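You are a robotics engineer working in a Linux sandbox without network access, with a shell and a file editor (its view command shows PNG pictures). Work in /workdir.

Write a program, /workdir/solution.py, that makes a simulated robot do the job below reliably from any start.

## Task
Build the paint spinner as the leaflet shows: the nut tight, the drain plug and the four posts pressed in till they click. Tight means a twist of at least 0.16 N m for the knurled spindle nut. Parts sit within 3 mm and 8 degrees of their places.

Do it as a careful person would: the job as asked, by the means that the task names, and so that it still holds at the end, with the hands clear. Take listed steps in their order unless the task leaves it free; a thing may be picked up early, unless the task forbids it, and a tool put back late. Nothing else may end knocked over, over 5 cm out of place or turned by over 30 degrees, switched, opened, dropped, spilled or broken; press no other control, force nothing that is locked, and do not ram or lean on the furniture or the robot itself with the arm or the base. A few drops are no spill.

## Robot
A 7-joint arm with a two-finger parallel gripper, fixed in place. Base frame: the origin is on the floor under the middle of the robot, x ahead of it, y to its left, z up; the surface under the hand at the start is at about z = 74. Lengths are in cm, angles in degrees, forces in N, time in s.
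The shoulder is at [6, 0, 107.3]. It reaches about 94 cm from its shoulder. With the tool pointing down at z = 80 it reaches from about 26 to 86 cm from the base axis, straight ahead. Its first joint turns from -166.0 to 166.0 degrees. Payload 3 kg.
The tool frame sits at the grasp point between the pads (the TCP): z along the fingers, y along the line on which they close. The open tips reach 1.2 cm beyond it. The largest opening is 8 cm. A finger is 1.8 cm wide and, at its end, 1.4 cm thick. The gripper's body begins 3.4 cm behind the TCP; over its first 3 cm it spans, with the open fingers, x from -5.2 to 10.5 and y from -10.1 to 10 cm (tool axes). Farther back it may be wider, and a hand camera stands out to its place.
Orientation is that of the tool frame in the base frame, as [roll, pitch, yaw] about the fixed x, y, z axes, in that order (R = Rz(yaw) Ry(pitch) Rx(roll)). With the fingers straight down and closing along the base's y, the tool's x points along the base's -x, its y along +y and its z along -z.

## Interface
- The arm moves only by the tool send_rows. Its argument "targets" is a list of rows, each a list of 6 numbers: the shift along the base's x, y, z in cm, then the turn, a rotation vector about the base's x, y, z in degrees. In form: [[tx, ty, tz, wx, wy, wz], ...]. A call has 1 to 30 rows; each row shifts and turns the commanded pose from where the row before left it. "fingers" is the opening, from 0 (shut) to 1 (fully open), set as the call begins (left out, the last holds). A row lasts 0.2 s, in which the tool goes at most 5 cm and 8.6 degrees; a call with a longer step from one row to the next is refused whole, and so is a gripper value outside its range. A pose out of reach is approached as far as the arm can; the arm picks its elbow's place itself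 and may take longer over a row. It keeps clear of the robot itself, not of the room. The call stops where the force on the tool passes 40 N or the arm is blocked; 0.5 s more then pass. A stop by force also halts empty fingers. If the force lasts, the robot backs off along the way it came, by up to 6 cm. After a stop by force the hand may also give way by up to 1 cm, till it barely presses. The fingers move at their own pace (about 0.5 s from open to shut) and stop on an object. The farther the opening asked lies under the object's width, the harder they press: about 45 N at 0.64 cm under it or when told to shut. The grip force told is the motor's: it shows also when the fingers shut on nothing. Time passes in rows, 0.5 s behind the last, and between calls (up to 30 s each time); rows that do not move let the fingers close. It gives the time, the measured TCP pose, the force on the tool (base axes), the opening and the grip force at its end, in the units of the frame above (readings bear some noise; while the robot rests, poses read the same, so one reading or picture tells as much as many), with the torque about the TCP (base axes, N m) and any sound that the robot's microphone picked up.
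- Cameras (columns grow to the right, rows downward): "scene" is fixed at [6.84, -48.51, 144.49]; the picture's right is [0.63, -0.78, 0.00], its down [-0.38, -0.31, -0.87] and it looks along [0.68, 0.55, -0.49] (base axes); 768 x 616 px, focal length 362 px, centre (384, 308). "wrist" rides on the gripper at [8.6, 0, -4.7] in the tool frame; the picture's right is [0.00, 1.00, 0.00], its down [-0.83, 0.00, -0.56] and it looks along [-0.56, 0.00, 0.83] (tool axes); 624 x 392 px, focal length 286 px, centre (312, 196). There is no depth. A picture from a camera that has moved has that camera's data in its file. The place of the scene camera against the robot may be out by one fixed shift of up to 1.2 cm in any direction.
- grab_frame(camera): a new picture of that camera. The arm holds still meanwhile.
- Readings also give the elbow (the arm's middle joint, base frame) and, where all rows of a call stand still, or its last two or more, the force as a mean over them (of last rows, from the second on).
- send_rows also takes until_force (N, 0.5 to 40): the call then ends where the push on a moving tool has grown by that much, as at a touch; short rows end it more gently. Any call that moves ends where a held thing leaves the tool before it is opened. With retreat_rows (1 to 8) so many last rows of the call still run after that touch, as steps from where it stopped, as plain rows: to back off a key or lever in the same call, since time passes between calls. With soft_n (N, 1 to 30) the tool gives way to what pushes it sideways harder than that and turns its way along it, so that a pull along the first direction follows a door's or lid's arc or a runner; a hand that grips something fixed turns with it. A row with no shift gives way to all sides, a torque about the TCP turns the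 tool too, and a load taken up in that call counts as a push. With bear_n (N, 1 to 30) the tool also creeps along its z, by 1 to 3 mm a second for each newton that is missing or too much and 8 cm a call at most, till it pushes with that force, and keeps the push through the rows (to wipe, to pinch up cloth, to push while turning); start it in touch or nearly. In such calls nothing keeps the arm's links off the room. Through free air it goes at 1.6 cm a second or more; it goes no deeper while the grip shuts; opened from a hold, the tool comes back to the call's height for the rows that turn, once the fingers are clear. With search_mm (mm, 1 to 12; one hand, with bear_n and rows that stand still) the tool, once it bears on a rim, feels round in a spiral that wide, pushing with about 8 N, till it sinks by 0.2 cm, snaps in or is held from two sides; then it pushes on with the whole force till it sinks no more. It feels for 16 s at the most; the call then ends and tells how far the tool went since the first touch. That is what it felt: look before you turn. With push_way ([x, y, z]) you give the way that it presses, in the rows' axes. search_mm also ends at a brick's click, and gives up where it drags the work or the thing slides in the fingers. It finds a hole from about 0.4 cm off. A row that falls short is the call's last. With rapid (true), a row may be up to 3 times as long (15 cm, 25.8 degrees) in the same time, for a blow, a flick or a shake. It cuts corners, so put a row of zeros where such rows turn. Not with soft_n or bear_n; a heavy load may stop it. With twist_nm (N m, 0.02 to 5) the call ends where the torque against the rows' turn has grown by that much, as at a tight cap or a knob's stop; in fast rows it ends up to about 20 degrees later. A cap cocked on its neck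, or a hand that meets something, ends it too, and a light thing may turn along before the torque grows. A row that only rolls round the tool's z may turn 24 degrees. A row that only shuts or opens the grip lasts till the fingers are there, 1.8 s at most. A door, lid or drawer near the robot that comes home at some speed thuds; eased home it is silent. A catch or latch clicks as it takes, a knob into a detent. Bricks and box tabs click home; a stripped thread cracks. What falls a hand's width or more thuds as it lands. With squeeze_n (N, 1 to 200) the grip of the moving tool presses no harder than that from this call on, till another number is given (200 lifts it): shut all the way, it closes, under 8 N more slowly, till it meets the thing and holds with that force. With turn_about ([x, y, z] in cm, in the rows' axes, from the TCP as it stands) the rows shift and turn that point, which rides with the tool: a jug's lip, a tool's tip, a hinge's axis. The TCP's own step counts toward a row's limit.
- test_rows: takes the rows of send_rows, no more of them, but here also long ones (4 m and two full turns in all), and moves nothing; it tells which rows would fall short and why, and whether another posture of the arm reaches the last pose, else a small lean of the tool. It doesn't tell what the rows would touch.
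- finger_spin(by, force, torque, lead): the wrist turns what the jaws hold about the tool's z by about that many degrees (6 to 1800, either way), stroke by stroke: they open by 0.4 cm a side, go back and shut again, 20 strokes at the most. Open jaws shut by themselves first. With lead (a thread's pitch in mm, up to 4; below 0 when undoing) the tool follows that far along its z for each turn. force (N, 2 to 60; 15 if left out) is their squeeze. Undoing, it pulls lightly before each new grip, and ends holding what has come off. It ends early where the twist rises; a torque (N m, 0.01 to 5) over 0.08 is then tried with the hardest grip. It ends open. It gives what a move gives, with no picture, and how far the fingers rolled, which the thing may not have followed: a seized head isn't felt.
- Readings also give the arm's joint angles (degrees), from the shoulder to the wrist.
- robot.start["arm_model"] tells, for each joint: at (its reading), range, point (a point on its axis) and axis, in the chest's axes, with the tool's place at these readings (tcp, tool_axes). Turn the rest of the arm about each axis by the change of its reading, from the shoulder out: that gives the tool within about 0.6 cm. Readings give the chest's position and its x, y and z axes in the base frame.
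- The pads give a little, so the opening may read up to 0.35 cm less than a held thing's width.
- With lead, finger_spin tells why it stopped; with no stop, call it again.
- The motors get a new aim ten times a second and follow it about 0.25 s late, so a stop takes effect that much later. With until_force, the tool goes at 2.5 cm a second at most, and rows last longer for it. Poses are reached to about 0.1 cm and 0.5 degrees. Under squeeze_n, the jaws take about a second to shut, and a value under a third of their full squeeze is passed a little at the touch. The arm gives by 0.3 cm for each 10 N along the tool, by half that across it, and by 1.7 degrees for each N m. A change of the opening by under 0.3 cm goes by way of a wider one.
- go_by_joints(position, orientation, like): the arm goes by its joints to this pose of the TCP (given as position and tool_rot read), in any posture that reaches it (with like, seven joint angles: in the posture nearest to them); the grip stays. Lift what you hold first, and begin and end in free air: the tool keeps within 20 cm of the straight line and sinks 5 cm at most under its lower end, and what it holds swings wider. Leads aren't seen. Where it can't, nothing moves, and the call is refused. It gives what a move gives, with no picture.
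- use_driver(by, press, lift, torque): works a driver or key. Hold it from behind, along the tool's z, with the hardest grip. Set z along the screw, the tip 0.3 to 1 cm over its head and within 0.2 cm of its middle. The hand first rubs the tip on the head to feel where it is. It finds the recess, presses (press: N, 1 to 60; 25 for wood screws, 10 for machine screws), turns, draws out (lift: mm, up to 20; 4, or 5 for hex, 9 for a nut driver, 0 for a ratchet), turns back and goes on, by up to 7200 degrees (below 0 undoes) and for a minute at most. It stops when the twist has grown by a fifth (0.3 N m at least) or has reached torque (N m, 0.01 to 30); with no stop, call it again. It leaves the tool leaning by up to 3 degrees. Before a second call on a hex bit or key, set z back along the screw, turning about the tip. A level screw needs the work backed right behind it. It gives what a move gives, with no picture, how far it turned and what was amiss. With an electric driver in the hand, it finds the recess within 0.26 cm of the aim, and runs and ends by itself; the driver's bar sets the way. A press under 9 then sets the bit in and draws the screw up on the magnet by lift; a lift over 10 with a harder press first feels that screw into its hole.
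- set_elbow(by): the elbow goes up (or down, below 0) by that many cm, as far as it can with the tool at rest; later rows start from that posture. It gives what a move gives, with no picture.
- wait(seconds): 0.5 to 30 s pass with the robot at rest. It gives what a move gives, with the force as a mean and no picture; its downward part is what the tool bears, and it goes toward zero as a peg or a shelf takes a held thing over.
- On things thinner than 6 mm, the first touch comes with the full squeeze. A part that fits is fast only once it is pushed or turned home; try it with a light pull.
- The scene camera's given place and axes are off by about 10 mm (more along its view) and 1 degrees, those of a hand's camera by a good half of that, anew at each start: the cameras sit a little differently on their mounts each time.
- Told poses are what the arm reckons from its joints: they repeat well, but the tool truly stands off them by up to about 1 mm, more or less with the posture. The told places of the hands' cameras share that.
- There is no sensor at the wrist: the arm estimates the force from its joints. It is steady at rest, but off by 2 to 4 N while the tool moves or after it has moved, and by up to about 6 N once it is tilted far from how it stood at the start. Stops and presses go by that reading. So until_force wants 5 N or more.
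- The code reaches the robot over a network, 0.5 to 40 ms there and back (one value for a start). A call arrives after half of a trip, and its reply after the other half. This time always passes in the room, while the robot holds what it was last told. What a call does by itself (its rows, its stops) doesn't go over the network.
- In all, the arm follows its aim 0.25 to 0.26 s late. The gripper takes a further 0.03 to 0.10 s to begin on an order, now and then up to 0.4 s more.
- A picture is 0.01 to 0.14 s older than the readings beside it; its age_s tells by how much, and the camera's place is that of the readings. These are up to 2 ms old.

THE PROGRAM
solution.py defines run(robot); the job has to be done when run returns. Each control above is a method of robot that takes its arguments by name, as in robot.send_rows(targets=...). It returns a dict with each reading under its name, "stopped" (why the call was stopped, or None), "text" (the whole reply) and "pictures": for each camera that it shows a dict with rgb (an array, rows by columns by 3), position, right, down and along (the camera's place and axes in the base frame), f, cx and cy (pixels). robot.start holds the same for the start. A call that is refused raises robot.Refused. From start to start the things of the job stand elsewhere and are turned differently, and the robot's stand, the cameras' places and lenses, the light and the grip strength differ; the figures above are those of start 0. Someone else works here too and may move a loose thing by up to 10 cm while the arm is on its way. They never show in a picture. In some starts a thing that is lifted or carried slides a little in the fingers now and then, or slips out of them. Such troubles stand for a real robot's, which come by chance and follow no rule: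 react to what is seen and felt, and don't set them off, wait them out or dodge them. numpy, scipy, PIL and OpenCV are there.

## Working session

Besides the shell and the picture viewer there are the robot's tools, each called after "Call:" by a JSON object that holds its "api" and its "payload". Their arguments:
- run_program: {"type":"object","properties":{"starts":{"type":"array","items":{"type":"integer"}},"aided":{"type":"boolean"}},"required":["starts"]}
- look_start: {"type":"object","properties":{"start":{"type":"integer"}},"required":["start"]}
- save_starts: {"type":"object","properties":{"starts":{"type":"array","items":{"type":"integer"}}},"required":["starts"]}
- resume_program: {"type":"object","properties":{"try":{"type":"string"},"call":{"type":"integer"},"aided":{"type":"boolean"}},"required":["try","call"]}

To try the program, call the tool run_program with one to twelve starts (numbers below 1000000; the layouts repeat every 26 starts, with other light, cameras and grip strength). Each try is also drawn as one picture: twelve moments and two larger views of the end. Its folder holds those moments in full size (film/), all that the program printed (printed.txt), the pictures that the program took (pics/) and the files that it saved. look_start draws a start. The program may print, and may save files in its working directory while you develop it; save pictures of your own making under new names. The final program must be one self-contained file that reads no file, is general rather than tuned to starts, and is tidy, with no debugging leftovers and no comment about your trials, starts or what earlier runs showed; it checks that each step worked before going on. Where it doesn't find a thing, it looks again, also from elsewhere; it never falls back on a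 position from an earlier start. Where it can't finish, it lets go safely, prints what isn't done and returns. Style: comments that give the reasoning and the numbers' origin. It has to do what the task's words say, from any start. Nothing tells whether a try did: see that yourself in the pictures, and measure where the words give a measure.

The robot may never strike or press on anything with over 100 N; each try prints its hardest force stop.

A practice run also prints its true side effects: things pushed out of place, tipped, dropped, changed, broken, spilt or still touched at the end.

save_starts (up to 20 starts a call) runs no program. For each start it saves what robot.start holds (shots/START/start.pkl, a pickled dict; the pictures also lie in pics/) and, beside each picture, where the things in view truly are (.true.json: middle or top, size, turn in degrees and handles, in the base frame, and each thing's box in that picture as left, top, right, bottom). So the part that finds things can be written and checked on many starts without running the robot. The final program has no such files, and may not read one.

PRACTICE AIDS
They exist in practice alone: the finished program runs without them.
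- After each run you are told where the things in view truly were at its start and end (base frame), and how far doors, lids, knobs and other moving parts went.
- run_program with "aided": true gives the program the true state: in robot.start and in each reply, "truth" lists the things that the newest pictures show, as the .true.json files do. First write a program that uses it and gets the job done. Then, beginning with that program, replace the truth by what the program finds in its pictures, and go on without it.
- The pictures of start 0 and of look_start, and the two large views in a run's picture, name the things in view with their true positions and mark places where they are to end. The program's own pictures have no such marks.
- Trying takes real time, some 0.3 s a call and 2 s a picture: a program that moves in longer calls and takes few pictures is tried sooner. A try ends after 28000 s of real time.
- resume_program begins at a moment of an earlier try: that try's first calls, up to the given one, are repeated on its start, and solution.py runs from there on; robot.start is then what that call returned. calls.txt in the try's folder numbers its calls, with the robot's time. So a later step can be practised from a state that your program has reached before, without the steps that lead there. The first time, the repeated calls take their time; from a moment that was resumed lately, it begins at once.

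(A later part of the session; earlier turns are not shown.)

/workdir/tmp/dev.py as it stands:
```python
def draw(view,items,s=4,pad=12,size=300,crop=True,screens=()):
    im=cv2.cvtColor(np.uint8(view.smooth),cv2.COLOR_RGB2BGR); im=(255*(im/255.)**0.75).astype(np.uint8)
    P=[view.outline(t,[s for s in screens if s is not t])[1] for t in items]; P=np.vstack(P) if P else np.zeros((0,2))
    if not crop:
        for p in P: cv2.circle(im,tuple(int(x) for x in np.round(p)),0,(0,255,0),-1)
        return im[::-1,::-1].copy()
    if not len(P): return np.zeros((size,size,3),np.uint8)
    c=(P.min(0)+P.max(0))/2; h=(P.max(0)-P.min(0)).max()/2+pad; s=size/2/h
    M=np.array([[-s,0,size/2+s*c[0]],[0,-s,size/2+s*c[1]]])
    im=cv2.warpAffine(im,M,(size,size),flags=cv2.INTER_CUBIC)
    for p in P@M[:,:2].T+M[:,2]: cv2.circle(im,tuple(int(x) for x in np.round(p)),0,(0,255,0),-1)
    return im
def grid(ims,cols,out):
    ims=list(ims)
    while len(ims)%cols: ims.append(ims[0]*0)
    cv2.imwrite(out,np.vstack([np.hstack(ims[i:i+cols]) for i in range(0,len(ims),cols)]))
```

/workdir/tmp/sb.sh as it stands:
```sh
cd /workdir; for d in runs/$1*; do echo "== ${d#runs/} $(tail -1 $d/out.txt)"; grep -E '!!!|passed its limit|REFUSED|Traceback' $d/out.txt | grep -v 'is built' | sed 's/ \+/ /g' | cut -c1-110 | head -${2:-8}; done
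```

Call:
{"api": "run_program", "payload": {"starts": [161,169,170,171,172,173,174,175,176,177,178,179], "aided": true}}

```text
start 161: the program ran to its end; ended at 1158 s after 632 calls; force stops 0; side effects: none; picture: runs/060_start161/film.png
truly, at the start (base frame, cm): splash bowl middle [73.8, -0.6, 76.5], turned 130.0 degrees; spacer sleeve middle [31.3, -60.0, 74.7], turned 42.0 degrees; ball bearing middle [33.6, -47.5, 74.5], turned -47.0 degrees; paint shield middle [32.8, -78.1, 74.6], turned 26.0 degrees; spinner hub middle [53.2, -19.4, 75.6], turned 105.0 degrees; wide washer middle [28.6, -64.0, 74.7], turned -128.0 degrees; red spinner arm middle [45.5, -51.0, 75.8], turned -46.0 degrees; yellow spinner arm middle [39.8, -59.4, 75.1], turned -45.0 degrees; red canvas post middle [41.7, -28.6, 76.0], turned 107.0 degrees; red canvas post middle [76.4, -38.0, 76.0], turned -69.0 degrees; yellow canvas post middle [51.9, -63.3, 75.6], turned 79.0 degrees; yellow canvas post middle [47.7, -72.0, 75.6], turned -4.0 degrees; knurled spindle nut middle [64.4, -51.6, 74.7], turned 6.0 degrees
truly, at the end (base frame, cm): splash bowl middle [61.5, -36.0, 78.5], turned -133.0 degrees; spacer sleeve middle [61.5, -36.0, 80.9], turned 1.0 degrees; paint shield middle [61.6, -36.0, 83.3], turned 67.0 degrees; spinner hub middle [61.6, -36.0, 85.6], turned 136.0 degrees; wide washer middle [61.5, -36.1, 87.3], turned 66.0 degrees; red spinner arm middle [61.6, -36.0, 86.0], turned 46.0 degrees; yellow spinner arm middle [61.6, -36.0, 86.8], turned 135.0 degrees; drain plug middle [54.6, -29.5, 77.3], turned -113.0 degrees; red canvas post middle [56.1, -41.8, 87.7], turned 67.0 degrees; red canvas post middle [67.1, -30.2,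 87.7], turned 101.0 degrees; yellow canvas post middle [67.3, -41.6, 88.1], turned 48.0 degrees; yellow canvas post middle [55.9, -30.4, 88.1], turned 36.0 degrees; knurled spindle nut middle [61.5, -36.0, 88.2], turned 45.0 degrees; cast spinner foot middle [61.5, -36.0, 81.4], turned -135.0 degrees

start 169: the program ran to its end; ended at 2349 s after 1333 calls; force stops 0; side effects: none; picture: runs/060_start169/film.png
truly, at the start (base frame, cm): splash bowl middle [17.6, 77.4, 76.5], turned 109.0 degrees; spacer sleeve middle [67.5, 48.0, 74.7], turned 57.0 degrees; ball bearing middle [60.9, 20.9, 74.5], turned -22.0 degrees; paint shield middle [78.6, 18.1, 74.6], turned 167.0 degrees; spinner hub middle [31.5, 38.5, 75.6], turned -92.0 degrees; wide washer middle [78.0, 32.6, 74.1], turned -63.0 degrees; red spinner arm middle [60.9, 48.3, 75.8], turned 49.0 degrees; yellow spinner arm middle [72.2, 44.3, 74.4], turned 38.0 degrees; drain plug middle [71.0, 51.8, 75.3], turned 44.0 degrees; red canvas post middle [64.9, 26.5, 76.0], turned 162.0 degrees; red canvas post middle [52.5, 53.4, 76.0], turned 55.0 degrees; yellow canvas post middle [55.5, 27.1, 75.6], turned 38.0 degrees; yellow canvas post middle [72.1, 36.0, 75.6], turned -177.0 degrees; knurled spindle nut middle [54.1, 32.5, 74.7], turned -79.0 degrees
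truly, at the end (base frame, cm): splash bowl middle [43.2, 61.6, 78.5], turned -50.0 degrees; spacer sleeve middle [43.1, 61.6, 80.9], turned 62.0 degrees; paint shield middle [43.1, 61.6, 83.3], turned -128.0 degrees; spinner hub middle [43.1, 61.6, 85.6], turned -50.0 degrees; wide washer middle [43.1, 61.6, 87.3], turned -169.0 degrees; red spinner arm middle [43.1, 61.6, 86.0], turned 130.0 degrees; yellow spinner arm middle [43.1, 61.6, 86.8], turned 41.0 degrees; drain plug middle [36.0, 55.5, 77.3], turned -120.0 degrees; red canvas post middle [48.3, 55.5, 87.7], turned -148.0 degrees; red canvas post middle [37.9, 67.7, 87.7], turned 140.0 degrees; yellow canvas post middle [49.2, 66.9, 88.1], turned 98.0 degrees; yellow canvas post middle [37.1, 56.4, 88.1], turned -177.0 degrees; knurled spindle nut middle [43.1, 61.6, 88.2], turned -75.0 degrees; cast spinner foot middle [43.1, 61.6, 81.4], turned -50.0 degrees

start 170: the program ran to its end; ended at 2222 s after 1265 calls; force stops 0; side effects: none; picture: runs/060_start170/film.png
truly, at the start (base frame, cm): splash bowl middle [60.2, 48.1, 76.5], turned -4.0 degrees; spacer sleeve middle [48.1, -2.0, 74.7], turned 157.0 degrees; ball bearing middle [37.4, -2.4, 74.5], turned 56.0 degrees; paint shield middle [60.0, -33.6, 74.6], turned 92.0 degrees; spinner hub middle [89.1, -14.6, 75.6], turned -56.0 degrees; wide washer middle [58.5, -14.0, 74.1], turned -60.0 degrees; red spinner arm middle [56.4, 6.2, 74.4], turned 5.0 degrees; yellow spinner arm middle [72.7, -13.0, 75.6], turned 9.0 degrees; drain plug middle [49.8, -6.3, 75.3], turned -3.0 degrees; red canvas post middle [56.9, -3.2, 76.0], turned 25.0 degrees; red canvas post middle [68.7, 32.0, 76.0], turned -68.0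 degrees; yellow canvas post middle [83.4, 19.5, 75.6], turned 81.0 degrees; yellow canvas post middle [82.0, -5.9, 75.6], turned 117.0 degrees; knurled spindle nut middle [63.7, -25.5, 74.7], turned -82.0 degrees
truly, at the end (base frame, cm): splash bowl middle [69.1, 18.0, 78.5], turned -89.0 degrees; spacer sleeve middle [69.1, 17.9, 80.9], turned 179.0 degrees; paint shield middle [69.1, 17.9, 83.3], turned -129.0 degrees; spinner hub middle [69.1, 17.9, 85.6], turned 38.0 degrees; wide washer middle [69.1, 17.9, 87.3], turned -85.0 degrees; red spinner arm middle [69.0, 17.9, 86.0], turned 129.0 degrees; yellow spinner arm middle [69.1, 17.9, 86.8], turned 39.0 degrees; drain plug middle [59.7, 17.8, 77.3], turned -62.0 degrees; red canvas post middle [64.0, 24.1, 87.7], turned 47.0 degrees; red canvas post middle [74.0, 11.7, 87.7], turned -17.0 degrees; yellow canvas post middle [62.9, 12.9, 88.1], turned 128.0 degrees; yellow canvas post middle [75.3, 23.0, 88.1], turned 138.0 degrees; knurled spindle nut middle [69.1, 17.9, 88.2], turned -59.0 degrees; cast spinner foot middle [69.1, 17.9, 81.4], turned -89.0 degrees

start 171: the program ran to its end; ended at 1232 s after 662 calls; force stops 0; side effects: none; picture: runs/060_start171/film.png
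truly, at the start (base frame, cm): splash bowl middle [57.7, 51.5, 76.5], turned -74.0 degrees; spacer sleeve middle [59.8, -11.2, 74.7], turned -147.0 degrees; ball bearing middle [54.2, 15.4, 74.5], turned 109.0 degrees; paint shield middle [46.6, -13.0, 74.6], turned -165.0 degrees; spinner hub middle [90.0, -10.5, 75.6], turned 52.0 degrees; wide washer middle [75.5, -23.4, 74.1], turned -92.0 degrees; red spinner arm middle [65.4, -0.9, 75.5], turned -2.0 degrees; yellow spinner arm middle [75.5, -6.6, 75.8], turned -2.0 degrees; drain plug middle [81.7, 35.0, 75.3], turned -37.0 degrees; red canvas post middle [69.6, 11.3, 76.0], turned 23.0 degrees; red canvas post middle [87.0, 15.8, 76.0], turned 46.0 degrees; yellow canvas post middle [58.7, 7.3, 75.6], turned 87.0 degrees; yellow canvas post middle [65.2, 12.3, 75.6], turned -67.0 degrees; knurled spindle nut middle [50.2, 9.3, 74.7], turned -12.0 degrees
truly, at the end (base frame, cm): splash bowl middle [73.9, 23.0, 78.5], turned -93.0 degrees; spacer sleeve middle [74.0, 23.0, 80.9], turned -128.0 degrees; paint shield middle [74.0, 23.0, 83.3], turned -145.0 degrees; spinner hub middle [74.0, 23.0, 85.6], turned 89.0 degrees; wide washer middle [74.0, 23.0, 87.3], turned -148.0 degrees; red spinner arm middle [74.0, 23.1, 86.0], turned 90.0 degrees; yellow spinner arm middle [74.0, 23.0, 86.8], turned -1.0 degrees; drain plug middle [64.5, 23.5, 77.3], turned 103.0 degrees; red canvas post middle [74.1, 31.1, 87.7], turned 84.0 degrees; red canvas post middle [73.9, 15.1, 87.7], turned -5.0 degrees; yellow canvas post middle [66.0, 23.2, 88.1], turned 107.0 degrees; yellow canvas post middle [82.0, 22.9, 88.1], turned -98.0 degrees; knurled spindle nut middle [74.0, 23.0, 88.2], turned 8.0 degrees;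 cast spinner foot middle [74.0, 23.0, 81.4], turned -90.0 degrees

start 172: the program ran to its end; ended at 1060 s after 577 calls; force stops 0; side effects: none; picture: runs/060_start172/film.png
truly, at the start (base frame, cm): splash bowl middle [79.0, -12.0, 76.5], turned -56.0 degrees; spacer sleeve middle [48.4, -27.6, 74.7], turned 65.0 degrees; ball bearing middle [42.2, -67.3, 74.5], turned 171.0 degrees; paint shield middle [31.3, -42.2, 74.6], turned -35.0 degrees; spinner hub middle [67.7, -49.0, 75.6], turned -171.0 degrees; wide washer middle [26.3, -56.2, 74.1], turned -144.0 degrees; red spinner arm middle [44.3, -52.0, 75.8], turned -42.0 degrees; yellow spinner arm middle [41.5, -56.8, 75.8], turned -45.0 degrees; drain plug middle [22.9, -61.3, 75.3], turned 134.0 degrees; red canvas post middle [49.0, -51.6, 75.3], turned -27.0 degrees; red canvas post middle [45.6, -23.2, 76.0], turned -77.0 degrees; yellow canvas post middle [49.6, -32.4, 75.6], turned -171.0 degrees; yellow canvas post middle [55.9, -61.1, 75.6], turned -61.0 degrees; knurled spindle nut middle [36.6, -71.5, 74.7], turned 95.0 degrees
truly, at the end (base frame, cm): splash bowl middle [61.6, -36.0, 78.5], turned -133.0 degrees; paint shield middle [61.5, -36.1, 83.3], turned -64.0 degrees; spinner hub middle [61.5, -36.0, 85.6], turned -133.0 degrees; wide washer middle [61.5, -36.0, 87.3], turned -165.0 degrees; red spinner arm middle [61.5, -36.0, 86.0], turned 48.0 degrees; yellow spinner arm middle [61.6, -36.0, 86.8], turned -42.0 degrees; drain plug middle [54.7, -29.6, 77.3], turned 84.0 degrees; red canvas post middle [66.9, -30.1, 87.7], turned 106.0 degrees; red canvas post middle [56.1, -41.9, 87.7], turned -117.0 degrees; yellow canvas post middle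 [55.7, -30.6, 88.1], turned 129.0 degrees; yellow canvas post middle [67.5, -41.4, 88.1], turned -10.0 degrees; knurled spindle nut middle [61.5, -36.0, 88.2], turned 66.0 degrees; cast spinner foot middle [61.5, -36.0, 81.4], turned -135.0 degrees

start 173: the program ran to its end; ended at 1117 s after 610 calls; force stops 0; side effects: none; picture: runs/060_start173/film.png
truly, at the start (base frame, cm): splash bowl middle [53.2, 37.2, 76.5], turned -107.0 degrees; spacer sleeve middle [48.1, -4.3, 74.7], turned 83.0 degrees; ball bearing middle [48.7, -31.5, 74.5], turned 96.0 degrees; paint shield middle [77.0, -31.4, 74.6], turned -150.0 degrees; spinner hub middle [47.8, -24.5, 75.6], turned -121.0 degrees; wide washer middle [68.4, -28.6, 74.1], turned -69.0 degrees; red spinner arm middle [72.4, -14.3, 75.8], turned -5.0 degrees; yellow spinner arm middle [69.5, -20.8, 75.8], turned 0.0 degrees; drain plug middle [54.8, 5.2, 75.3], turned 65.0 degrees; red canvas post middle [57.6, -24.5, 76.0], turned 90.0 degrees; red canvas post middle [78.1, -2.7, 76.0], turned -78.0 degrees; yellow canvas post middle [56.2, -10.8, 75.6], turned 163.0 degrees; yellow canvas post middle [94.1, -11.5, 75.6], turned -30.0 degrees; knurled spindle nut middle [53.6, -0.4, 74.7], turned -60.0 degrees; cast spinner foot middle [69.0, 8.0, 81.4], turned -90.0 degrees
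truly, at the end (base frame, cm): splash bowl middle [69.1, 7.9, 78.5], turned -89.0 degrees; spacer sleeve middle [69.0, 7.9, 80.9], turned 92.0 degrees; paint shield middle [69.0, 8.0, 83.3], turned -140.0 degrees; spinner hub middle [69.0, 8.0, 85.6], turned 178.0 degrees; wide washer middle [69.0, 8.0, 87.3], turned -65.0 degrees; red spinner arm middle [69.0, 8.0, 86.0], turned 88.0 degrees; yellow spinner arm middle [69.0, 8.0, 86.8], turned -2.0 degrees; drain plug middle [59.7, 7.8, 77.3], turned -115.0 degrees; red canvas post middle [68.7, 0.0, 87.7], turned 90.0 degrees; red canvas post middle [69.3, 16.0, 87.7], turned 163.0 degrees; yellow canvas post middle [77.0, 7.7, 88.1], turned 112.0 degrees; yellow canvas post middle [61.0, 8.3, 88.1], turned 110.0 degrees; knurled spindle nut middle [69.0, 8.0, 88.2], turned -51.0 degrees; cast spinner foot middle [69.0, 8.0, 81.4], turned -90.0 degrees

start 174: the program ran to its end; ended at 1148 s after 634 calls; force stops 0; side effects: none; picture: runs/060_start174/film.png
truly, at the start (base frame, cm): splash bowl middle [62.7, 45.8, 76.5], turned 147.0 degrees; spacer sleeve middle [81.7, -3.2, 74.7], turned -138.0 degrees; ball bearing middle [72.1, -38.7, 74.5], turned -151.0 degrees; paint shield middle [55.1, -10.9, 74.6], turned 168.0 degrees; spinner hub middle [49.0, 17.4, 75.6], turned 28.0 degrees; wide washer middle [78.7, -24.8, 74.1], turned -110.0 degrees; red spinner arm middle [67.0, -4.1, 75.8], turned 3.0 degrees; yellow spinner arm middle [71.0, -11.4, 75.8], turned 4.0 degrees; drain plug middle [55.3, 21.8, 75.3], turned -132.0 degrees; red canvas post middle [80.6, -17.8, 76.0], turned 152.0 degrees; red canvas post middle [75.6, 5.0, 74.7], turned -179.0 degrees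; yellow canvas post middle [55.9, 4.9, 75.6], turned 148.0 degrees; yellow canvas post middle [86.6, 7.9, 75.6], turned 80.0 degrees; knurled spindle nut middle [61.9, 4.3, 74.7], turned -42.0 degrees
truly, at the end (base frame, cm): splash bowl middle [68.9, 18.0, 78.5], turned -89.0 degrees; spacer sleeve middle [69.0, 18.0, 80.9], turned 180.0 degrees; paint shield middle [69.0, 18.0, 83.3], turned -172.0 degrees; spinner hub middle [69.0, 18.1, 85.6], turned 91.0 degrees; wide washer middle [69.0, 18.0, 87.3], turned -116.0 degrees; red spinner arm middle [69.0, 18.1, 86.0], turned 91.0 degrees; yellow spinner arm middle [69.0, 18.1, 86.8], turned 1.0 degrees; drain plug middle [59.5, 17.9, 77.3], turned 68.0 degrees; red canvas post middle [68.8, 26.1, 87.7], turned 173.0 degrees; red canvas post middle [69.2, 10.1, 87.7], turned 123.0 degrees; yellow canvas post middle [77.0, 18.2, 88.1], turned 77.0 degrees; yellow canvas post middle [61.0, 18.0, 88.1], turned 139.0 degrees; knurled spindle nut middle [69.0, 18.0, 88.2], turned 67.0 degrees; cast spinner foot middle [69.0, 18.0, 81.4], turned -90.0 degrees

start 175: the program ran to its end; ended at 1093 s after 581 calls; force stops 0; side effects: none; picture: runs/060_start175/film.png
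truly, at the start (base frame, cm): splash bowl middle [87.4, 5.5, 76.5], turned 88.0 degrees; spacer sleeve middle [79.3, -41.1, 74.7], turned -109.0 degrees; ball bearing middle [39.9, -33.4, 74.5], turned 44.0 degrees; paint shield middle [23.9, -48.7, 74.6], turned 105.0 degrees; spinner hub middle [49.1, -64.8, 75.6], turned -159.0 degrees; wide washer middle [48.0, -52.5, 74.1], turned -128.0 degrees; red spinner arm middle [49.9, -34.5, 75.4], turned -49.0 degrees; yellow spinner arm middle [58.6, -53.1, 75.4], turned -33.0 degrees; drain plug middle [55.9, -27.3, 75.3], turned 73.0 degrees; red canvas post middle [47.6, -21.4, 76.0], turned -78.0 degrees; red canvas post middle [35.0, -58.2, 76.0], turned -44.0 degrees; yellow canvas post middle [40.0, -46.3, 75.6], turned 9.0 degrees; yellow canvas post middle [45.2, -48.5, 75.6], turned -93.0 degrees; knurled spindle nut middle [46.9, -58.6, 74.7], turned -119.0 degrees; cast spinner foot middle [72.1, -25.5, 81.4], turned -135.0 degrees
truly, at the end (base frame, cm): splash bowl middle [72.2, -25.5, 78.5], turned -136.0 degrees; spacer sleeve middle [72.1, -25.4, 80.9], turned 2.0 degrees; paint shield middle [72.1, -25.4, 83.3], turned 84.0 degrees; spinner hub middle [72.1, -25.4, 85.6], turned 138.0 degrees; wide washer middle [72.1, -25.4, 87.3], turned -158.0 degrees; red spinner arm middle [72.2, -25.5, 86.0], turned 48.0 degrees; yellow spinner arm middle [72.2, -25.5, 86.8], turned -42.0 degrees; drain plug middle [65.7, -18.7, 77.3], turned -177.0 degrees; red canvas post middle [77.5, -19.5, 87.7], turned -97.0 degrees; red canvas post middle [66.8, -31.4, 87.7], turned -74.0 degrees; yellow canvas post middle [66.2, -20.1, 88.1], turned -11.0 degrees; yellow canvas post middle [78.1, -30.8, 88.1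], turned -114.0 degrees; knurled spindle nut middle [72.1, -25.4, 88.2], turned -140.0 degrees; cast spinner foot middle [72.1, -25.4, 81.4], turned -135.0 degrees

start 176: the program ran to its end; ended at 1049 s after 556 calls; force stops 0; side effects: none; picture: runs/060_start176/film.png
truly, at the start (base frame, cm): splash bowl middle [62.1, 50.7, 76.5], turned 62.0 degrees; spacer sleeve middle [91.6, -3.1, 74.7], turned -143.0 degrees; ball bearing middle [49.3, 7.4, 74.5], turned 124.0 degrees; paint shield middle [84.6, -15.0, 74.6], turned 29.0 degrees; spinner hub middle [70.7, -11.9, 75.6], turned -134.0 degrees; wide washer middle [77.2, -15.0, 74.1], turned -95.0 degrees; red spinner arm middle [76.0, 1.0, 75.8], turned -4.0 degrees; yellow spinner arm middle [76.7, -4.7, 75.8], turned 5.0 degrees; drain plug middle [83.5, -27.6, 75.3], turned -141.0 degrees; red canvas post middle [55.1, 2.4, 76.0], turned 168.0 degrees; red canvas post middle [94.5, 1.9, 76.0], turned 98.0 degrees; yellow canvas post middle [54.5, -12.7, 75.6], turned 138.0 degrees; yellow canvas post middle [55.8, -23.5, 75.6], turned 90.0 degrees; knurled spindle nut middle [69.8, -27.1, 74.7], turned 134.0 degrees; cast spinner foot middle [74.0, 23.0, 81.4], turned -90.0 degrees
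truly, at the end (base frame, cm): splash bowl middle [74.0, 22.9, 78.5], turned -91.0 degrees; spacer sleeve middle [74.0, 23.0, 80.9], turned 9.0 degrees; paint shield middle [74.0, 23.0, 83.3], turned 59.0 degrees; spinner hub middle [74.0, 23.0, 85.6], turned 179.0 degrees; wide washer middle [73.9, 23.0, 87.3], turned -87.0 degrees; red spinner arm middle [74.0, 23.0, 86.0], turned 89.0 degrees; yellow spinner arm middle [74.1, 23.0, 86.8], turned -1.0 degrees; drain plug middle [64.6, 23.1, 77.3], turned 68.0 degrees; red canvas post middle [74.2, 31.0, 87.7], turned -171.0 degrees; red canvas post middle [73.9, 15.0, 87.7], turned -173.0 degrees; yellow canvas post middle [82.1, 22.9, 88.1], turned 157.0 degrees; yellow canvas post middle [66.1, 23.2, 88.1], turned 110.0 degrees; knurled spindle nut middle [74.0, 23.0, 88.2], turned 154.0 degrees; cast spinner foot middle [74.0, 23.0, 81.4], turned -90.0 degrees

start 177: the program ran to its end; ended at 1064 s after 583 calls; force stops 0; side effects: none; picture: runs/060_start177/film.png
truly, at the start (base frame, cm): splash bowl middle [52.0, 47.9, 76.5], turned -97.0 degrees; spacer sleeve middle [55.0, -26.3, 74.7], turned -174.0 degrees; ball bearing middle [49.2, -18.9, 74.5], turned -138.0 degrees; paint shield middle [76.0, -15.8, 74.6], turned -118.0 degrees; spinner hub middle [84.4, -10.8, 75.6], turned 29.0 degrees; wide washer middle [61.1, -14.4, 74.1], turned -91.0 degrees; red spinner arm middle [72.1, 1.6, 75.8], turned 2.0 degrees; yellow spinner arm middle [70.5, -5.5, 75.8], turned -1.0 degrees; drain plug middle [59.2, 2.0, 75.3], turned 110.0 degrees; red canvas post middle [51.4, 27.4, 76.0], turned -24.0 degrees; red canvas post middle [54.2, -5.4, 76.0], turned -76.0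 degrees; yellow canvas post middle [55.8, 20.6, 75.6], turned 177.0 degrees; yellow canvas post middle [50.7, 8.0, 75.6], turned 14.0 degrees; knurled spindle nut middle [60.5, -19.5, 74.7], turned -128.0 degrees; cast spinner foot middle [69.0, 23.0, 81.4], turned -90.0 degrees
truly, at the end (base frame, cm): splash bowl middle [69.0, 22.9, 78.5], turned -92.0 degrees; spacer sleeve middle [69.0, 23.0, 80.9], turned -153.0 degrees; paint shield middle [69.0, 23.0, 83.3], turned -104.0 degrees; spinner hub middle [69.0, 23.0, 85.6], turned -87.0 degrees; wide washer middle [69.0, 23.0, 87.3], turned -114.0 degrees; red spinner arm middle [69.0, 23.0, 86.0], turned 94.0 degrees; yellow spinner arm middle [69.0, 23.0, 86.8], turned 3.0 degrees; drain plug middle [59.6, 23.2, 77.3], turned 61.0 degrees; red canvas post middle [68.6, 31.0, 87.7], turned 7.0 degrees; red canvas post middle [69.5, 15.0, 87.7], turned -66.0 degrees; yellow canvas post middle [77.0, 23.5, 88.1], turned 148.0 degrees; yellow canvas post middle [61.1, 22.5, 88.1], turned 33.0 degrees; knurled spindle nut middle [69.0, 23.0, 88.2], turned -108.0 degrees; cast spinner foot middle [69.0, 23.0, 81.4], turned -90.0 degrees

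start 178: the program ran to its end; ended at 1027 s after 564 calls; force stops 0; side effects: none; picture: runs/060_start178/film.png
truly, at the start (base frame, cm): splash bowl middle [73.0, 48.5, 76.5], turned 110.0 degrees; spacer sleeve middle [83.6, -8.5, 74.7], turned 147.0 degrees; ball bearing middle [53.5, -30.7, 74.5], turned -34.0 degrees; paint shield middle [86.5, -32.9, 74.6], turned -176.0 degrees; spinner hub middle [56.0, -1.1, 75.6], turned 136.0 degrees; wide washer middle [78.6, -31.3, 74.1], turned -58.0 degrees; red spinner arm middle [58.4, -13.9, 75.3], turned -4.0 degrees; yellow spinner arm middle [64.8, -22.6, 75.7], turned -6.0 degrees; drain plug middle [72.4, -41.0, 75.3], turned -151.0 degrees; red canvas post middle [49.6, 2.4, 76.0], turned -22.0 degrees; red canvas post middle [75.9, -6.1, 76.0], turned -75.0 degrees; yellow canvas post middle [81.2, -14.1, 75.6], turned -153.0 degrees; yellow canvas post middle [78.8, -26.8, 75.6], turned 116.0 degrees; knurled spindle nut middle [66.1, -42.9, 74.7], turned 173.0 degrees; cast spinner foot middle [69.0, 8.0, 81.4], turned -90.0 degrees
truly, at the end (base frame, cm): splash bowl middle [69.0, 8.0, 78.5], turned -91.0 degrees; spacer sleeve middle [69.0, 8.0, 80.9], turned 158.0 degrees; paint shield middle [69.0, 8.0, 83.3], turned 44.0 degrees; spinner hub middle [69.0, 8.0, 85.6], turned -89.0 degrees; wide washer middle [69.0, 8.0, 87.3], turned -154.0 degrees; red spinner arm middle [69.0, 8.0, 86.0], turned 91.0 degrees; yellow spinner arm middle [69.0, 8.0, 86.8], turned 1.0 degrees; drain plug middle [59.6, 8.2, 77.3], turned 149.0 degrees; red canvas post middle [69.2, 0.0, 87.7], turned -23.0 degrees; red canvas post middle [68.8, 16.0, 87.7], turned -163.0 degrees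; yellow canvas post middle [77.0, 8.2, 88.1], turned -143.0 degrees; yellow canvas post middle [61.0, 7.9, 88.1], turned 125.0 degrees; knurled spindle nut middle [69.0, 8.0, 88.2], turned -178.0 degrees; cast spinner foot middle [69.0, 8.0, 81.4], turned -90.0 degrees

start 179: the program ran to its end; ended at 1062 s after 581 calls; force stops 0; side effects: none; picture: runs/060_start179/film.png
truly, at the start (base frame, cm): splash bowl middle [69.2, 47.4, 76.5], turned 27.0 degrees; spacer sleeve middle [57.5, -12.5, 74.7], turned 13.0 degrees; ball bearing middle [59.6, -18.0, 74.5], turned -47.0 degrees; paint shield middle [40.6, -25.5, 74.6], turned 120.0 degrees; spinner hub middle [85.7, -34.6, 75.6], turned 170.0 degrees; wide washer middle [61.9, -26.0, 74.1], turned -57.0 degrees; red spinner arm middle [66.7, -3.9, 75.8], turned 2.0 degrees; yellow spinner arm middle [72.9, -12.2, 75.6], turned 16.0 degrees; drain plug middle [60.6, 5.0, 75.3], turned 61.0 degrees; red canvas post middle [53.8, -2.2, 76.0], turned -54.0 degrees; red canvas post middle [41.4, 3.9, 76.0], turned 42.0 degrees; yellow canvas post middle [87.7, -7.8, 75.6], turned -131.0 degrees; yellow canvas post middle [81.3, 14.3, 75.6], turned 84.0 degrees; knurled spindle nut middle [90.4, -2.7, 74.7], turned -71.0 degrees; cast spinner foot middle [69.0, 18.0, 81.4], turned -90.0 degrees
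truly, at the end (base frame, cm): splash bowl middle [69.0, 18.1, 78.5], turned -89.0 degrees; spacer sleeve middle [69.0, 18.0, 80.9], turned 34.0 degrees; paint shield middle [68.9, 18.1, 83.3], turned 141.0 degrees; spinner hub middle [69.0, 18.1, 85.6], turned 2.0 degrees; wide washer middle [69.0, 18.0, 87.3], turned -37.0 degrees; red spinner arm middle [69.0, 18.1, 86.0], turned 91.0 degrees; yellow spinner arm middle [69.0, 18.1, 86.8], turned 1.0 degrees; drain plug middle [59.6, 17.9, 77.3], turned 161.0 degrees; red canvas post middle [68.8, 26.1, 87.7], turned -34.0 degrees; red canvas post middle [69.2, 10.1, 87.7], turned -98.0 degrees; yellow canvas post middle [61.0, 17.9, 88.1], turned -112.0 degrees; yellow canvas post middle [77.0, 18.3, 88.1], turned 131.0 degrees; knurled spindle nut middle [69.0, 18.0, 88.2], turned -60.0 degrees; cast spinner foot middle [69.0, 18.0, 81.4], turned -90.0 degrees
```

```bash
cd /workdir; sh tmp/sb.sh 060 22
```

```text
== 060_start161  632 END clock 1158.2 cpu 81 pictures 115
== 060_start169 1333 END clock 2348.8 cpu 284 pictures 302
 85 !!! Setback: the red post slipped out of the fingers. 
 459 !!! Setback: the fingers missed the shield. 
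 497 !!! Setback: the shield slipped out of the fingers. 
 746 !!! NOT THERE red post true [51.2, 49.3, 74.7] err [-0.52 -0.33 0.17] tilt 87/90
 763 !!! NOT THERE red post true [51.2, 49.3, 74.7] err [-0.39 -0.31 0.01] tilt 83/90
 796 !!! NOT THERE red post true [51.2, 49.3, 74.7] err [0.05 0.2 0.36] tilt 69/90
 897 !!! NOT THERE red post true [51.2, 49.3, 74.7] err [-0.41 -0.23 -0. ] tilt 85/90
 927 !!! NOT THERE red post true [51.2, 49.3, 74.7] err [-0.01 0.22 0.44] tilt 70/90
1049 !!! Setback: no grip brings the red post to its place. 
== 060_start170 1265 END clock 2222.0 cpu 271 pictures 282
 388 !!! Setback: the red arm slipped out of the fingers. 
 431 !!! NOT THERE red arm true [73.4, 24.7, 76.8] err [ 0.46 -0.02 -0.02] tilt 1/0 yaw 2
 508 !!! Setback: the red arm is not to be seen. 
 523 !!! SITS NOT red arm true [73.4, 24.7, 76.8] err [-0.39 -2. 10.08] tilt 0/0 yaw -3 | foot [73.01 22.76]
 628 !!! Setback: the red arm is not to be seen. 
 703 !!! Setback: the foot has not come along. 
 776 !!! Setback: the foot has not come along. 
 849 !!! Setback: the foot has not come along. 
1209 !!! Setback: the yellow post slipped out of the fingers. 
== 060_start171  662 END clock 1231.6 cpu 70 pictures 114
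== 060_start172  576 END clock 1060.3 cpu 64 pictures 108
 476 REFUSED go_by_joints it found no way there; nothing moved
== 060_start173  610 END clock 1117.2 cpu 74 pictures 116
 85 !!! Setback: the hand did not get through (stopped in row 5: the force on the tool changed by as much as w
 270 !!! Setback: the shield slipped out of the fingers. 
== 060_start174  634 END clock 1147.9 cpu 88 pictures 122
 311 !!! Setback: the hub has moved. 
== 060_start175  581 END clock 1092.7 cpu 58 pictures 109
== 060_start176  556 END clock 1049.1 cpu 56 pictures 99
== 060_start177  583 END clock 1063.7 cpu 60 pictures 109
 238 !!! Setback: the fingers missed the shield. 
== 060_start178  564 END clock 1027.2 cpu 56 pictures 107
== 060_start179  581 END clock 1062.2 cpu 69 pictures 108
```

```bash
cd /workdir && awk '$1>=372 && $1<=1010' runs/060_start170/out.txt | sed 's/ \+/ /g' | cut -c1-150 | head -90
```

```text
 381 see_in_hand support 0.04 red arm true [71.4, 22.4, 86.5] err [-2.23 -3.96 4.34] tilt 1/53 yaw 24
 381 see_in_hand support 0.02 red arm true [71.4, 22.4, 86.5] err [-2.23 -4.42 4.87] tilt 1/53 yaw 24
 386 grip: held red arm true [71.6, 22.8, 85.7] err [-2.51 -4.8 4.27] tilt 2/46 yaw 24
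 387 ~ send_rows [68.54, 18.32, 88.73] F [0.0, -2.1, 0.3] w 0.31 stopped in row 10: the held thing left the tool; the commanded pose is now the measur
 388 LOSE check_hold red arm true [71.6, 22.8, 85.7] err [-3.05 -4.48 2.06] tilt 0/46 yaw 25
 388 !!! Setback: the red arm slipped out of the fingers. 
 396 mount red arm 1
 396 seek red arm
 431 !!! NOT THERE red arm true [73.4, 24.7, 76.8] err [ 0.46 -0.02 -0.02] tilt 1/0 yaw 2
 508 !!! Setback: the red arm is not to be seen. 
 517 mount red arm 2
 520 LOSE look red arm true [73.4, 24.7, 76.8] err [-0.39 -1.94 9.2 ] tilt 0/0 yaw -3
 523 sits support 0.05 red arm true [73.4, 24.7, 76.8] err [-0.39 -2. 10.08] tilt 0/0 yaw -3
 523 !!! SITS NOT red arm true [73.4, 24.7, 76.8] err [-0.39 -2. 10.08] tilt 0/0 yaw -3 | foot [73.01 22.76]
 523 seek red arm
 628 !!! Setback: the red arm is not to be seen. 
 637 mount red arm 3
 703 !!! Setback: the foot has not come along. 
 710 mount red arm 4
 776 !!! Setback: the foot has not come along. 
 782 mount red arm 5
 849 !!! Setback: the foot has not come along. 
 855 mount red arm 6
 874 foot now foot true [75.0, 13.2, 81.4] err [-0.01 0.12 0.05] tilt 0/0
 874 seek red arm
 888 inspected red arm true [79.7, 13.0, 76.8] err [ 0.09 -0.01 0.01] tilt 2/0 yaw 1
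 888 pick red arm cost 3.5 lean 15/15 play 1.8 at [80.18 16.69 78.04]
 893 confirm support 0.93 red arm true [79.7, 13.0, 76.8] err [0.07 0. 0.01] tilt 2/0 yaw 0
 914 grip: held red arm true [74.8, 13.5, 90.0] err [ 0.15 -0.17 -0.03] tilt 0/2 yaw 0
 915 ~ send_rows [77.07, 10.21, 88.73] F [0.1, -2.1, 0.0] w 2.73 stopped in row 15: the force on the tool changed by as much as was asked; the command
 917 ~ send_rows [76.91, 10.23, 88.72] F [0.5, -3.1, -0.2] w 2.73 stopped in row 4: the force on the tool changed by as much as was asked; the command
 919 ~ send_rows [77.05, 10.08, 88.68] F [1.1, -1.2, -0.2] w 2.73 stopped in row 5: the force on the tool changed by as much as was asked; the command
 921 ~ send_rows [77.07, 10.33, 88.66] F [0.5, -0.8, 0.2] w 2.73 stopped in row 5: the force on the tool changed by as much as was asked; the commande
 923 ~ send_rows [76.84, 10.19, 88.64] F [0.9, -2.5, 1.1] w 2.73 stopped in row 3: the force on the tool changed by as much as was asked; the commande
 925 ~ send_rows [77.17, 10.13, 88.63] F [0.1, -1.2, -0.4] w 2.73 stopped in row 5: the force on the tool changed by as much as was asked; the command
 927 ~ send_rows [76.99, 10.39, 88.87] F [1.1, -4.2, -1.4] w 2.73 stopped in row 4: the force on the tool changed by as much as was asked; the command
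 930 ~ send_rows [76.9, 9.98, 88.5] F [0.5, -2.9, 1.2] w 2.73 stopped in row 6: the force on the tool changed by as much as was asked; the commanded p
 932 ~ send_rows [77.25, 10.32, 88.48] F [-1.2, -3.9, 0.4] w 2.73 stopped in row 5: the force on the tool changed by as much as was asked; the command
 934 ~ send_rows [76.77, 10.24, 88.75] F [0.1, -3.8, -0.3] w 2.73 stopped in row 4: the force on the tool changed by as much as was asked; the command
 943 sits support 0.86 red arm true [75.0, 13.2, 86.0] err [ 0.02 0.04 -0.06] tilt 0/0 yaw -0
 943 sits red arm true [75.0, 13.2, 86.0] err [0. 0.03 0. ] tilt 0/0 yaw -0 | foot [74.99 13.32]
 961 foot now foot true [69.2, 17.9, 81.4] err [-0.15 -0.04 0.05] tilt 0/0
 961 mount yellow arm 0
 968 inspected yellow arm true [72.7, -13.0, 75.6] err [ 0. -0.06 0.03] tilt 7/7 yaw -0
 968 pick yellow arm cost 0.5 lean 5/2 play 1.8 at [ 72.63 -13.07 76.48]
 971 confirm support 0.90 yellow arm true [72.7, -13.0, 75.6] err [-0.01 -0.06 0.03] tilt 7/7 yaw -1
 987 grip: held yellow arm true [69.0, 17.9, 89.9] err [ 0.07 -0.03 -0.07] tilt 0/0 yaw -0
 995 sits support 0.92 yellow arm true [69.1, 17.9, 86.8] err [-0.03 0. 0.02] tilt 0/0 yaw 0
 995 sits yellow arm true [69.1, 17.9, 86.8] err [-0.03 0. 0. ] tilt 0/0 yaw 0 | foot [69.05 17.86]
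 995 mount washer 0
 995 pick washer cost 0.0 lean 0/0 play 1.8 at [ 58.51 -13.99 75.39]
 999 confirm support 0.96 washer true [58.5, -14.0, 74.1] err [0.02 0.01 0. ] tilt 0/0
1003 ~ send_rows [58.48, -13.97, 75.34] F [0.0, -0.6, 0.3] w 4.55 stopped in row 12: the force on the tool changed by as much as was asked; the comman
```

```bash
cd /workdir && awk '$1>=330 && $1<=381' runs/060_start170/out.txt | sed 's/ \+/ /g' | cut -c1-150;  awk '$1>=362 && $1<=388' runs/060_start170/io.txt | sed "s/'targets': //; s/ j \[.*\]//" | cut -c1-210; grep grab runs/060_start170/calls.txt | awk '$1>350 && $1<470 {printf "%s ",$1}'; cat tmp/data.py | head -60
```

```text
 330 sits support 0.79 shield true [68.9, 18.0, 83.3] err [ 0.08 -0.03 0.01] tilt 0/0
 330 sits shield true [68.9, 18.0, 83.3] err [0.14 0.01 0.05] tilt 0/0 | foot [69.04 18.01]
 330 mount hub 0
 330 pick hub cost 1.1 lean 25/25 play 1.8 at [ 89.03 -14.63 75.62]
 335 confirm support 0.91 hub true [89.1, -14.6, 75.6] err [ 0.09 0.01 -0.03] tilt 0/0 yaw 0
 350 grip: held hub true [69.0, 18.1, 91.0] err [ 0.09 -0.12 0.09] tilt 0/0 yaw 1
 360 sits support 0.85 hub true [69.0, 18.0, 85.6] err [ 0.01 0.04 -0.05] tilt 0/0 yaw 0
 360 sits hub true [69.0, 18.0, 85.6] err [ 0.04 0.01 -0.03] tilt 0/0 yaw 0 | foot [69.04 18.01]
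 360 mount red arm 0
 360 pick red arm cost 0.3 lean 0/0 play 1.8 at [ 47.39 -23.27 75.36]
 365 confirm support 0.91 red arm true [47.4, -23.2, 74.4] err [ 0. -0.08 -0.01] tilt 0/0 yaw -0
 381 see_in_hand support 0.04 red arm true [71.4, 22.4, 86.5] err [-2.23 -3.96 4.34] tilt 1/53 yaw 24
 381 see_in_hand support 0.02 red arm true [71.4, 22.4, 86.5] err [-2.23 -4.42 4.87] tilt 1/53 yaw 24
362 send_r {([-12.47, -13.01, -6.1, 1.38, -3.93, -33.33], 7), 'fingers': 1.0} -> 591.1 [47.42, -23.29, 83.25] [179.9, 0.0, 160.1] F [0.3, -0.4, -0.4] T [0.1, 0.12, -0.02] w 7.98 0.2  
363 go_by_ {} -> 592.3 [47.38, -23.3, 83.2] [180.0, -0.1, 160.1] F [-0.6, -1.4, -1.0] T [0.11, -0.17, -0.03] w 7.98 0.1  
364 send_r {([0.0, 0.0, -0.87, -0.0, 0.0, 0.0], 1)} -> 593.0 [47.37, -23.31, 82.36] [179.9, -0.1, 160.1] F [-0.8, -1.5, 1.3] T [0.15, -0.12, 0.05] w 7.98 0.1  
366 send_r {([0.0, 0.0, 0.0, 0.0, 0.0, 0.0], 2), 'fingers': 0.5750000000000003} -> 595.3 [47.37, -23.31, 82.37] [179.9, -0.1, 160.1] F [-0.7, -1.4, 0.8] T [0.17, -0.11, 0.04] w 4.64 0.2  
367 send_r {([0.0, 0.0, -6.4, 0.0, 0.0, 0.0], 13), 'until_force': 6} -> 598.4 [47.34, -23.3, 76.0] [180.0, -0.1, 160.1] F [0.5, -1.1, 0.3] T [0.13, 0.07, 0.1] w 4.64 0.2  
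368 send_r {([0.0, 0.0, -0.6, 0.0, 0.0, 0.0], 5), 'until_force': 6} -> 600.0 [47.39, -23.27, 75.42] [180.0, -0.1, 160.1] F [-1.0, -1.5, 0.5] T [0.23, -0.11, 0.16] w 4.64 0.1  
369 send_r {([0.0, 0.0, 0.0, 0.0, 0.0, 0.0], 6), 'fingers': 0.0, 'squeeze_n': 6} -> 603.1 [47.39, -23.27, 75.43] [180.0, -0.1, 160.1] F [-1.0, -1.3, 0.4] T [0.24, -0.1, 0.15] w 2.79 7.0  
370 send_r {([0.0, 0.0, 0.0, 0.0, 0.0, 0.0], 6), 'fingers': 0.0, 'squeeze_n': 27} -> 604.8 [47.39, -23.28, 75.43] [180.0, -0.1, 160.1] F [-1.1, -1.4, 0.2] T [0.23, -0.15, 0.15] w 2.76 26.1  
371 send_r {([0.0, 0.0, 2.0, 0.0, 0.0, 0.0], 7), 'until_force': 15} -> 606.7 [47.41, -23.34, 77.47] [180.0, -0.1, 160.1] F [0.1, -0.2, -1.9] T [0.19, 0.04, -0.1] w 2.76 26.6  
372 send_r {([0.0, 0.0, 4.14, 0.0, 0.0, 0.0], 4)} -> 608.4 [47.35, -23.29, 81.51] [179.9, -0.1, 160.1] F [-0.4, -1.6, -1.6] T [0.21, -0.05, -0.06] w 2.76 25.8  
373 send_r {([5.66, 16.84, 0.0, 0.0, -0.0, 21.57], 10)} -> 611.0 [53.02, -6.46, 81.58] [179.6, 0.1, -178.5] F [-1.3, -2.9, -0.8] T [0.35, -0.24, -0.07] w 2.76 26.3  
374 send_r {([-0.93, 17.74, 3.0, 0.0, -0.0, 21.57], 11)} -> 614.3 [51.94, 11.04, 84.5] [179.8, -0.1, -158.7] F [-5.0, -9.3, -0.8] T [0.13, -0.08, -0.95] w 3.04 28.5  
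375 go_by_ {} -> 615.5 [51.94, 11.03, 84.47] [179.6, -0.3, -158.4] F [-4.7, -7.5, -1.1] T [0.1, 0.05, -0.82] w 3.05 28.9  
376 send_r {([10.71, 4.92, 5.0, -0.05, -0.18, 43.3], 12)} -> 618.6 [63.03, 15.96, 89.67] [-179.3, 0.3, -114.8] F [2.6, -7.1, 1.3] T [0.11, -0.55, -0.78] w 3.94 26.1  
377 send_r {([6.21, 1.77, 3.0, -0.05, -0.07, 22.86], 6)} -> 620.4 [69.1, 18.02, 92.64] [-179.7, 0.3, -91.0] F [2.0, -2.8, 1.7] T [0.22, -0.4, -0.28] w 3.2 26.5  
378 go_by_ {} -> 621.4 [69.14, 18.04, 92.61] [-179.3, 0.2, -90.9] F [4.0, -1.7, 0.0] T [0.07, -0.29, -0.36] w 3.18 26.3  
379 send_r {([-0.0, 0.0, -0.23, 0.0, 0.0, -0.0], 1)} -> 622.1 [69.16, 18.01, 92.47] [-179.2, 0.3, -91.0] F [3.3, -2.0, 0.9] T [0.15, -0.36, -0.27] w 3.18 25.7  
380 send_r {([-0.07, -0.0, -0.12, 0.0, 0.0, 0.0], 1)} -> 622.9 [69.15, 17.95, 92.38] [-179.0, 0.3, -91.1] F [3.7, -1.9, 1.7] T [0.23, -0.44, -0.3] w 3.17 25.9  
382 send_r {([0.0, 0.0, -1.4, 0.0, 0.0, 0.0], 5), 'until_force': 6} -> 624.5 [69.3, 17.9, 91.16] [-178.6, 0.5, -91.4] F [5.8, -2.9, 5.8] T [0.37, -0.69, -0.46] w 3.21 26.9  
383 send_r {([-0.16, 0.06, -0.17, 0.0, 0.0, 0.0], 1)} -> 625.2 [69.24, 17.89, 91.01] [-178.5, 0.5, -91.6] F [7.3, -3.4, 5.6] T [0.33, -0.65, -0.56] w 3.24 27.5  
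384 send_r {([-0.12, 0.07, -0.08, 0.0, 0.0, 0.0], 1)} -> 626.0 [69.11, 17.91, 90.93] [-178.4, 0.6, -91.7] F [8.7, -3.3, 6.5] T [0.34, -0.66, -0.6] w 3.27 28.5  
385 send_r {([-0.04, 0.06, -0.04, 0.0, 0.0, 0.0], 1)} -> 626.7 [69.06, 17.99, 90.94] [-178.3, 0.6, -91.7] F [9.2, -4.1, 7.1] T [0.35, -0.61, -0.6] w 3.28 28.8  
387 send_r {([0.0, 0.0, -3.8, 0.0, 0.0, 0.0], 20), 'until_force': 6} -> 629.1 [68.54, 18.32, 88.73] [-179.7, 0.2, -91.0] F [0.0, -2.1, 0.3] T [0.25, -0.02, -0.03] w 0.31 0.1 stopped in row 10: the held thing le
388 send_r {([0.0, 0.0, 0.0, 0.0, 0.0, 0.0], 4)} -> 630.4 [68.54, 18.35, 88.77] [-179.7, 0.2, -91.0] F [-0.6, -2.1, 0.1] T [0.2, -0.09, -0.04] w 0.0 25.4  
356 360 365 381 386 391 393 396 399 401 403 408 410 414 417 420 424 426 429 431 436 438 440 442 445 447 449 452 454 456 459 461 464 466 469 import glob,json,pickle,time,sys,os
for _f in sorted(glob.glob('/workdir/src/*.py')): exec(compile(open(_f).read(),_f,'exec'))
exec(open('/workdir/tmp/dev.py').read())
np.set_printoptions(precision=2,suppress=True,linewidth=200)
KIND={'splash bowl':'bowl','spacer sleeve':'sleeve','ball bearing':'bearing','paint shield':'shield','spinner hub':'hub','wide washer':'washer','red spinner arm':'red arm','yellow spinner arm':'yellow arm','drain plug':'plug','red canvas post':'red post','yellow canvas post':'yellow post','knurled spindle nut':'nut','cast spinner foot':'foot','leaflet':'leaflet'}
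def picture(f):
    j=json.load(open(f[:-4]+'.json')); j['rgb']=cv2.imread(f)[...,::-1].copy(); return j
def load_run(d):
    L=json.load(open(d+'/log.json')); fs=sorted(glob.glob(d+'/pics/*_wrist.png'))[1:]
    assert len(fs)==len(L),(len(fs),len(L))
    lens=Lens(); views=[]; T={}
    for l,f in zip(L,fs):
        v=View(picture(f),lens,l['opening']); v.tag=l['tag']; v.truth=l['truth']; views.append(v)
        for t in l['truth']:
            T.setdefault((t['name'],tuple(np.round(t['centre'][:2])) if 'post' in t['name'] else 0),t)
    T=[dict(t,kind=KIND[t['name']]) for t in T.values()]
    return views,lens,T
RUNS=sorted(glob.glob('/workdir/runs/016_start*'),key=lambda d:int(d.split('start')[1]))
PAL={0:(255,0,255),BARE:(60,80,110),WOOD:(150,200,255),GREY:(200,200,200),BLACK:(0,0,0),SLATE:(130,90,50),BLUE:(255,80,0),GREEN:(0,200,0),RED:(0,0,255),YELLOW:(0,255,255),KNOWN:(90,130,90)}
def labels(c):
    im=np.zeros((*c.shape,3),np.uint8)
    for k,v in PAL.items(): im[c==k]=v
    return im
def crop(v,p,half,size=200,lab=False,things=()):
    im=labels(v.colours) if lab else cv2.cvtColor(np.uint8(255*(v.smooth/255)**.75),cv2.COLOR_RGB2BGR)
    p=np.array(p,float); c=v.pixels(p); s=size/2/(half*v.f/v.camera.into(p)[2]); M=np.array([[-s,0,size/2+s*c[0]],[0,-s,size/2+s*c[1]]])
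    im=cv2.warpAffine(im,M,(size,size),flags=cv2.INTER_NEAREST if lab else cv2.INTER_CUBIC)
    for t in things:
        for q in v.outline(t,without(things,t))[1]@M[:,:2].T+M[:,2]: cv2.circle(im,tuple(int(x) for x in np.round(q)),0,(0,255,0),-1)
    return im
def load_det(n):
    d=[r for r in RUNS if r.endswith('start%d'%n)][0]; views,lens,T=load_run(d)
    val,lens.table_tint,th=pickle.load(open('tmp/det_%d.pkl'%n,'rb')); lens.set(val)
    for v in views: v.mask_fingers()
    return views,lens,T,[Thing(k,Pose(p,R)) for k,p,R in th]
class Rec: pass
def records(d,tag=None,ns=None):
    d=glob.glob('/workdir/runs/'+d)[0] if not d.startswith('/') else d
    fs=sorted(glob.glob(d+'/pics/*_wrist.png'),key=lambda f:int(os.path.basename(f).split('_')[0])); R=pickle.load(open(d+'/rec.pkl','rb'))
    for r,f in zip(R,fs[-len(R):]):
        if tag and tag not in r['tags'] or ns and r['n'] not in ns: continue
        o=Rec(); o.__dict__.update(r); o.dir=d; lens=Lens(); lens.set(r['lens']); lens.table_tint=r['tint']; o.lens=lens
        o.view=View(picture(f),lens,r['opening']); o.tool=Pose(*r['tool'])
        for k in ('fixtures','built','loose','missing'): setattr(o,k,[Thing(a,Pose(p,R)) for a,p,R in r[k]])
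        o.things=o.fixtures+o.built+o.loose
        if r['held']: o.grip=Pose(*r['grip']); o.held=Thing(r['held'],o.tool@o.grip.inverse())
        yield o
def job(r):
    j=Builder.__new__(Builder); j.fixtures,j.built,j.loose,j.missing=r.fixtures,r.built,r.loose,r.missing; j.held=None; j.shunned=[]; j.foot=r.built[0]; j.back=r.back
    j.arm=Rec(); j.arm.lens=r.lens; j.arm.aim=r.tool; j.table=pickle.load(open(r.dir+'/table.pkl','rb')); return j
def groups(d,tag,ns=None):
    G=[]
    for r in records(d,tag,ns):
        if G and r.n-G[-1][-1].n<6 and r.tags[:2]==G[-1][-1].tags[:2]: G[-1].append(r)
        else:
            if G: yield G[-1]
            G=[[r]]
    if G: yield G[-1]
```

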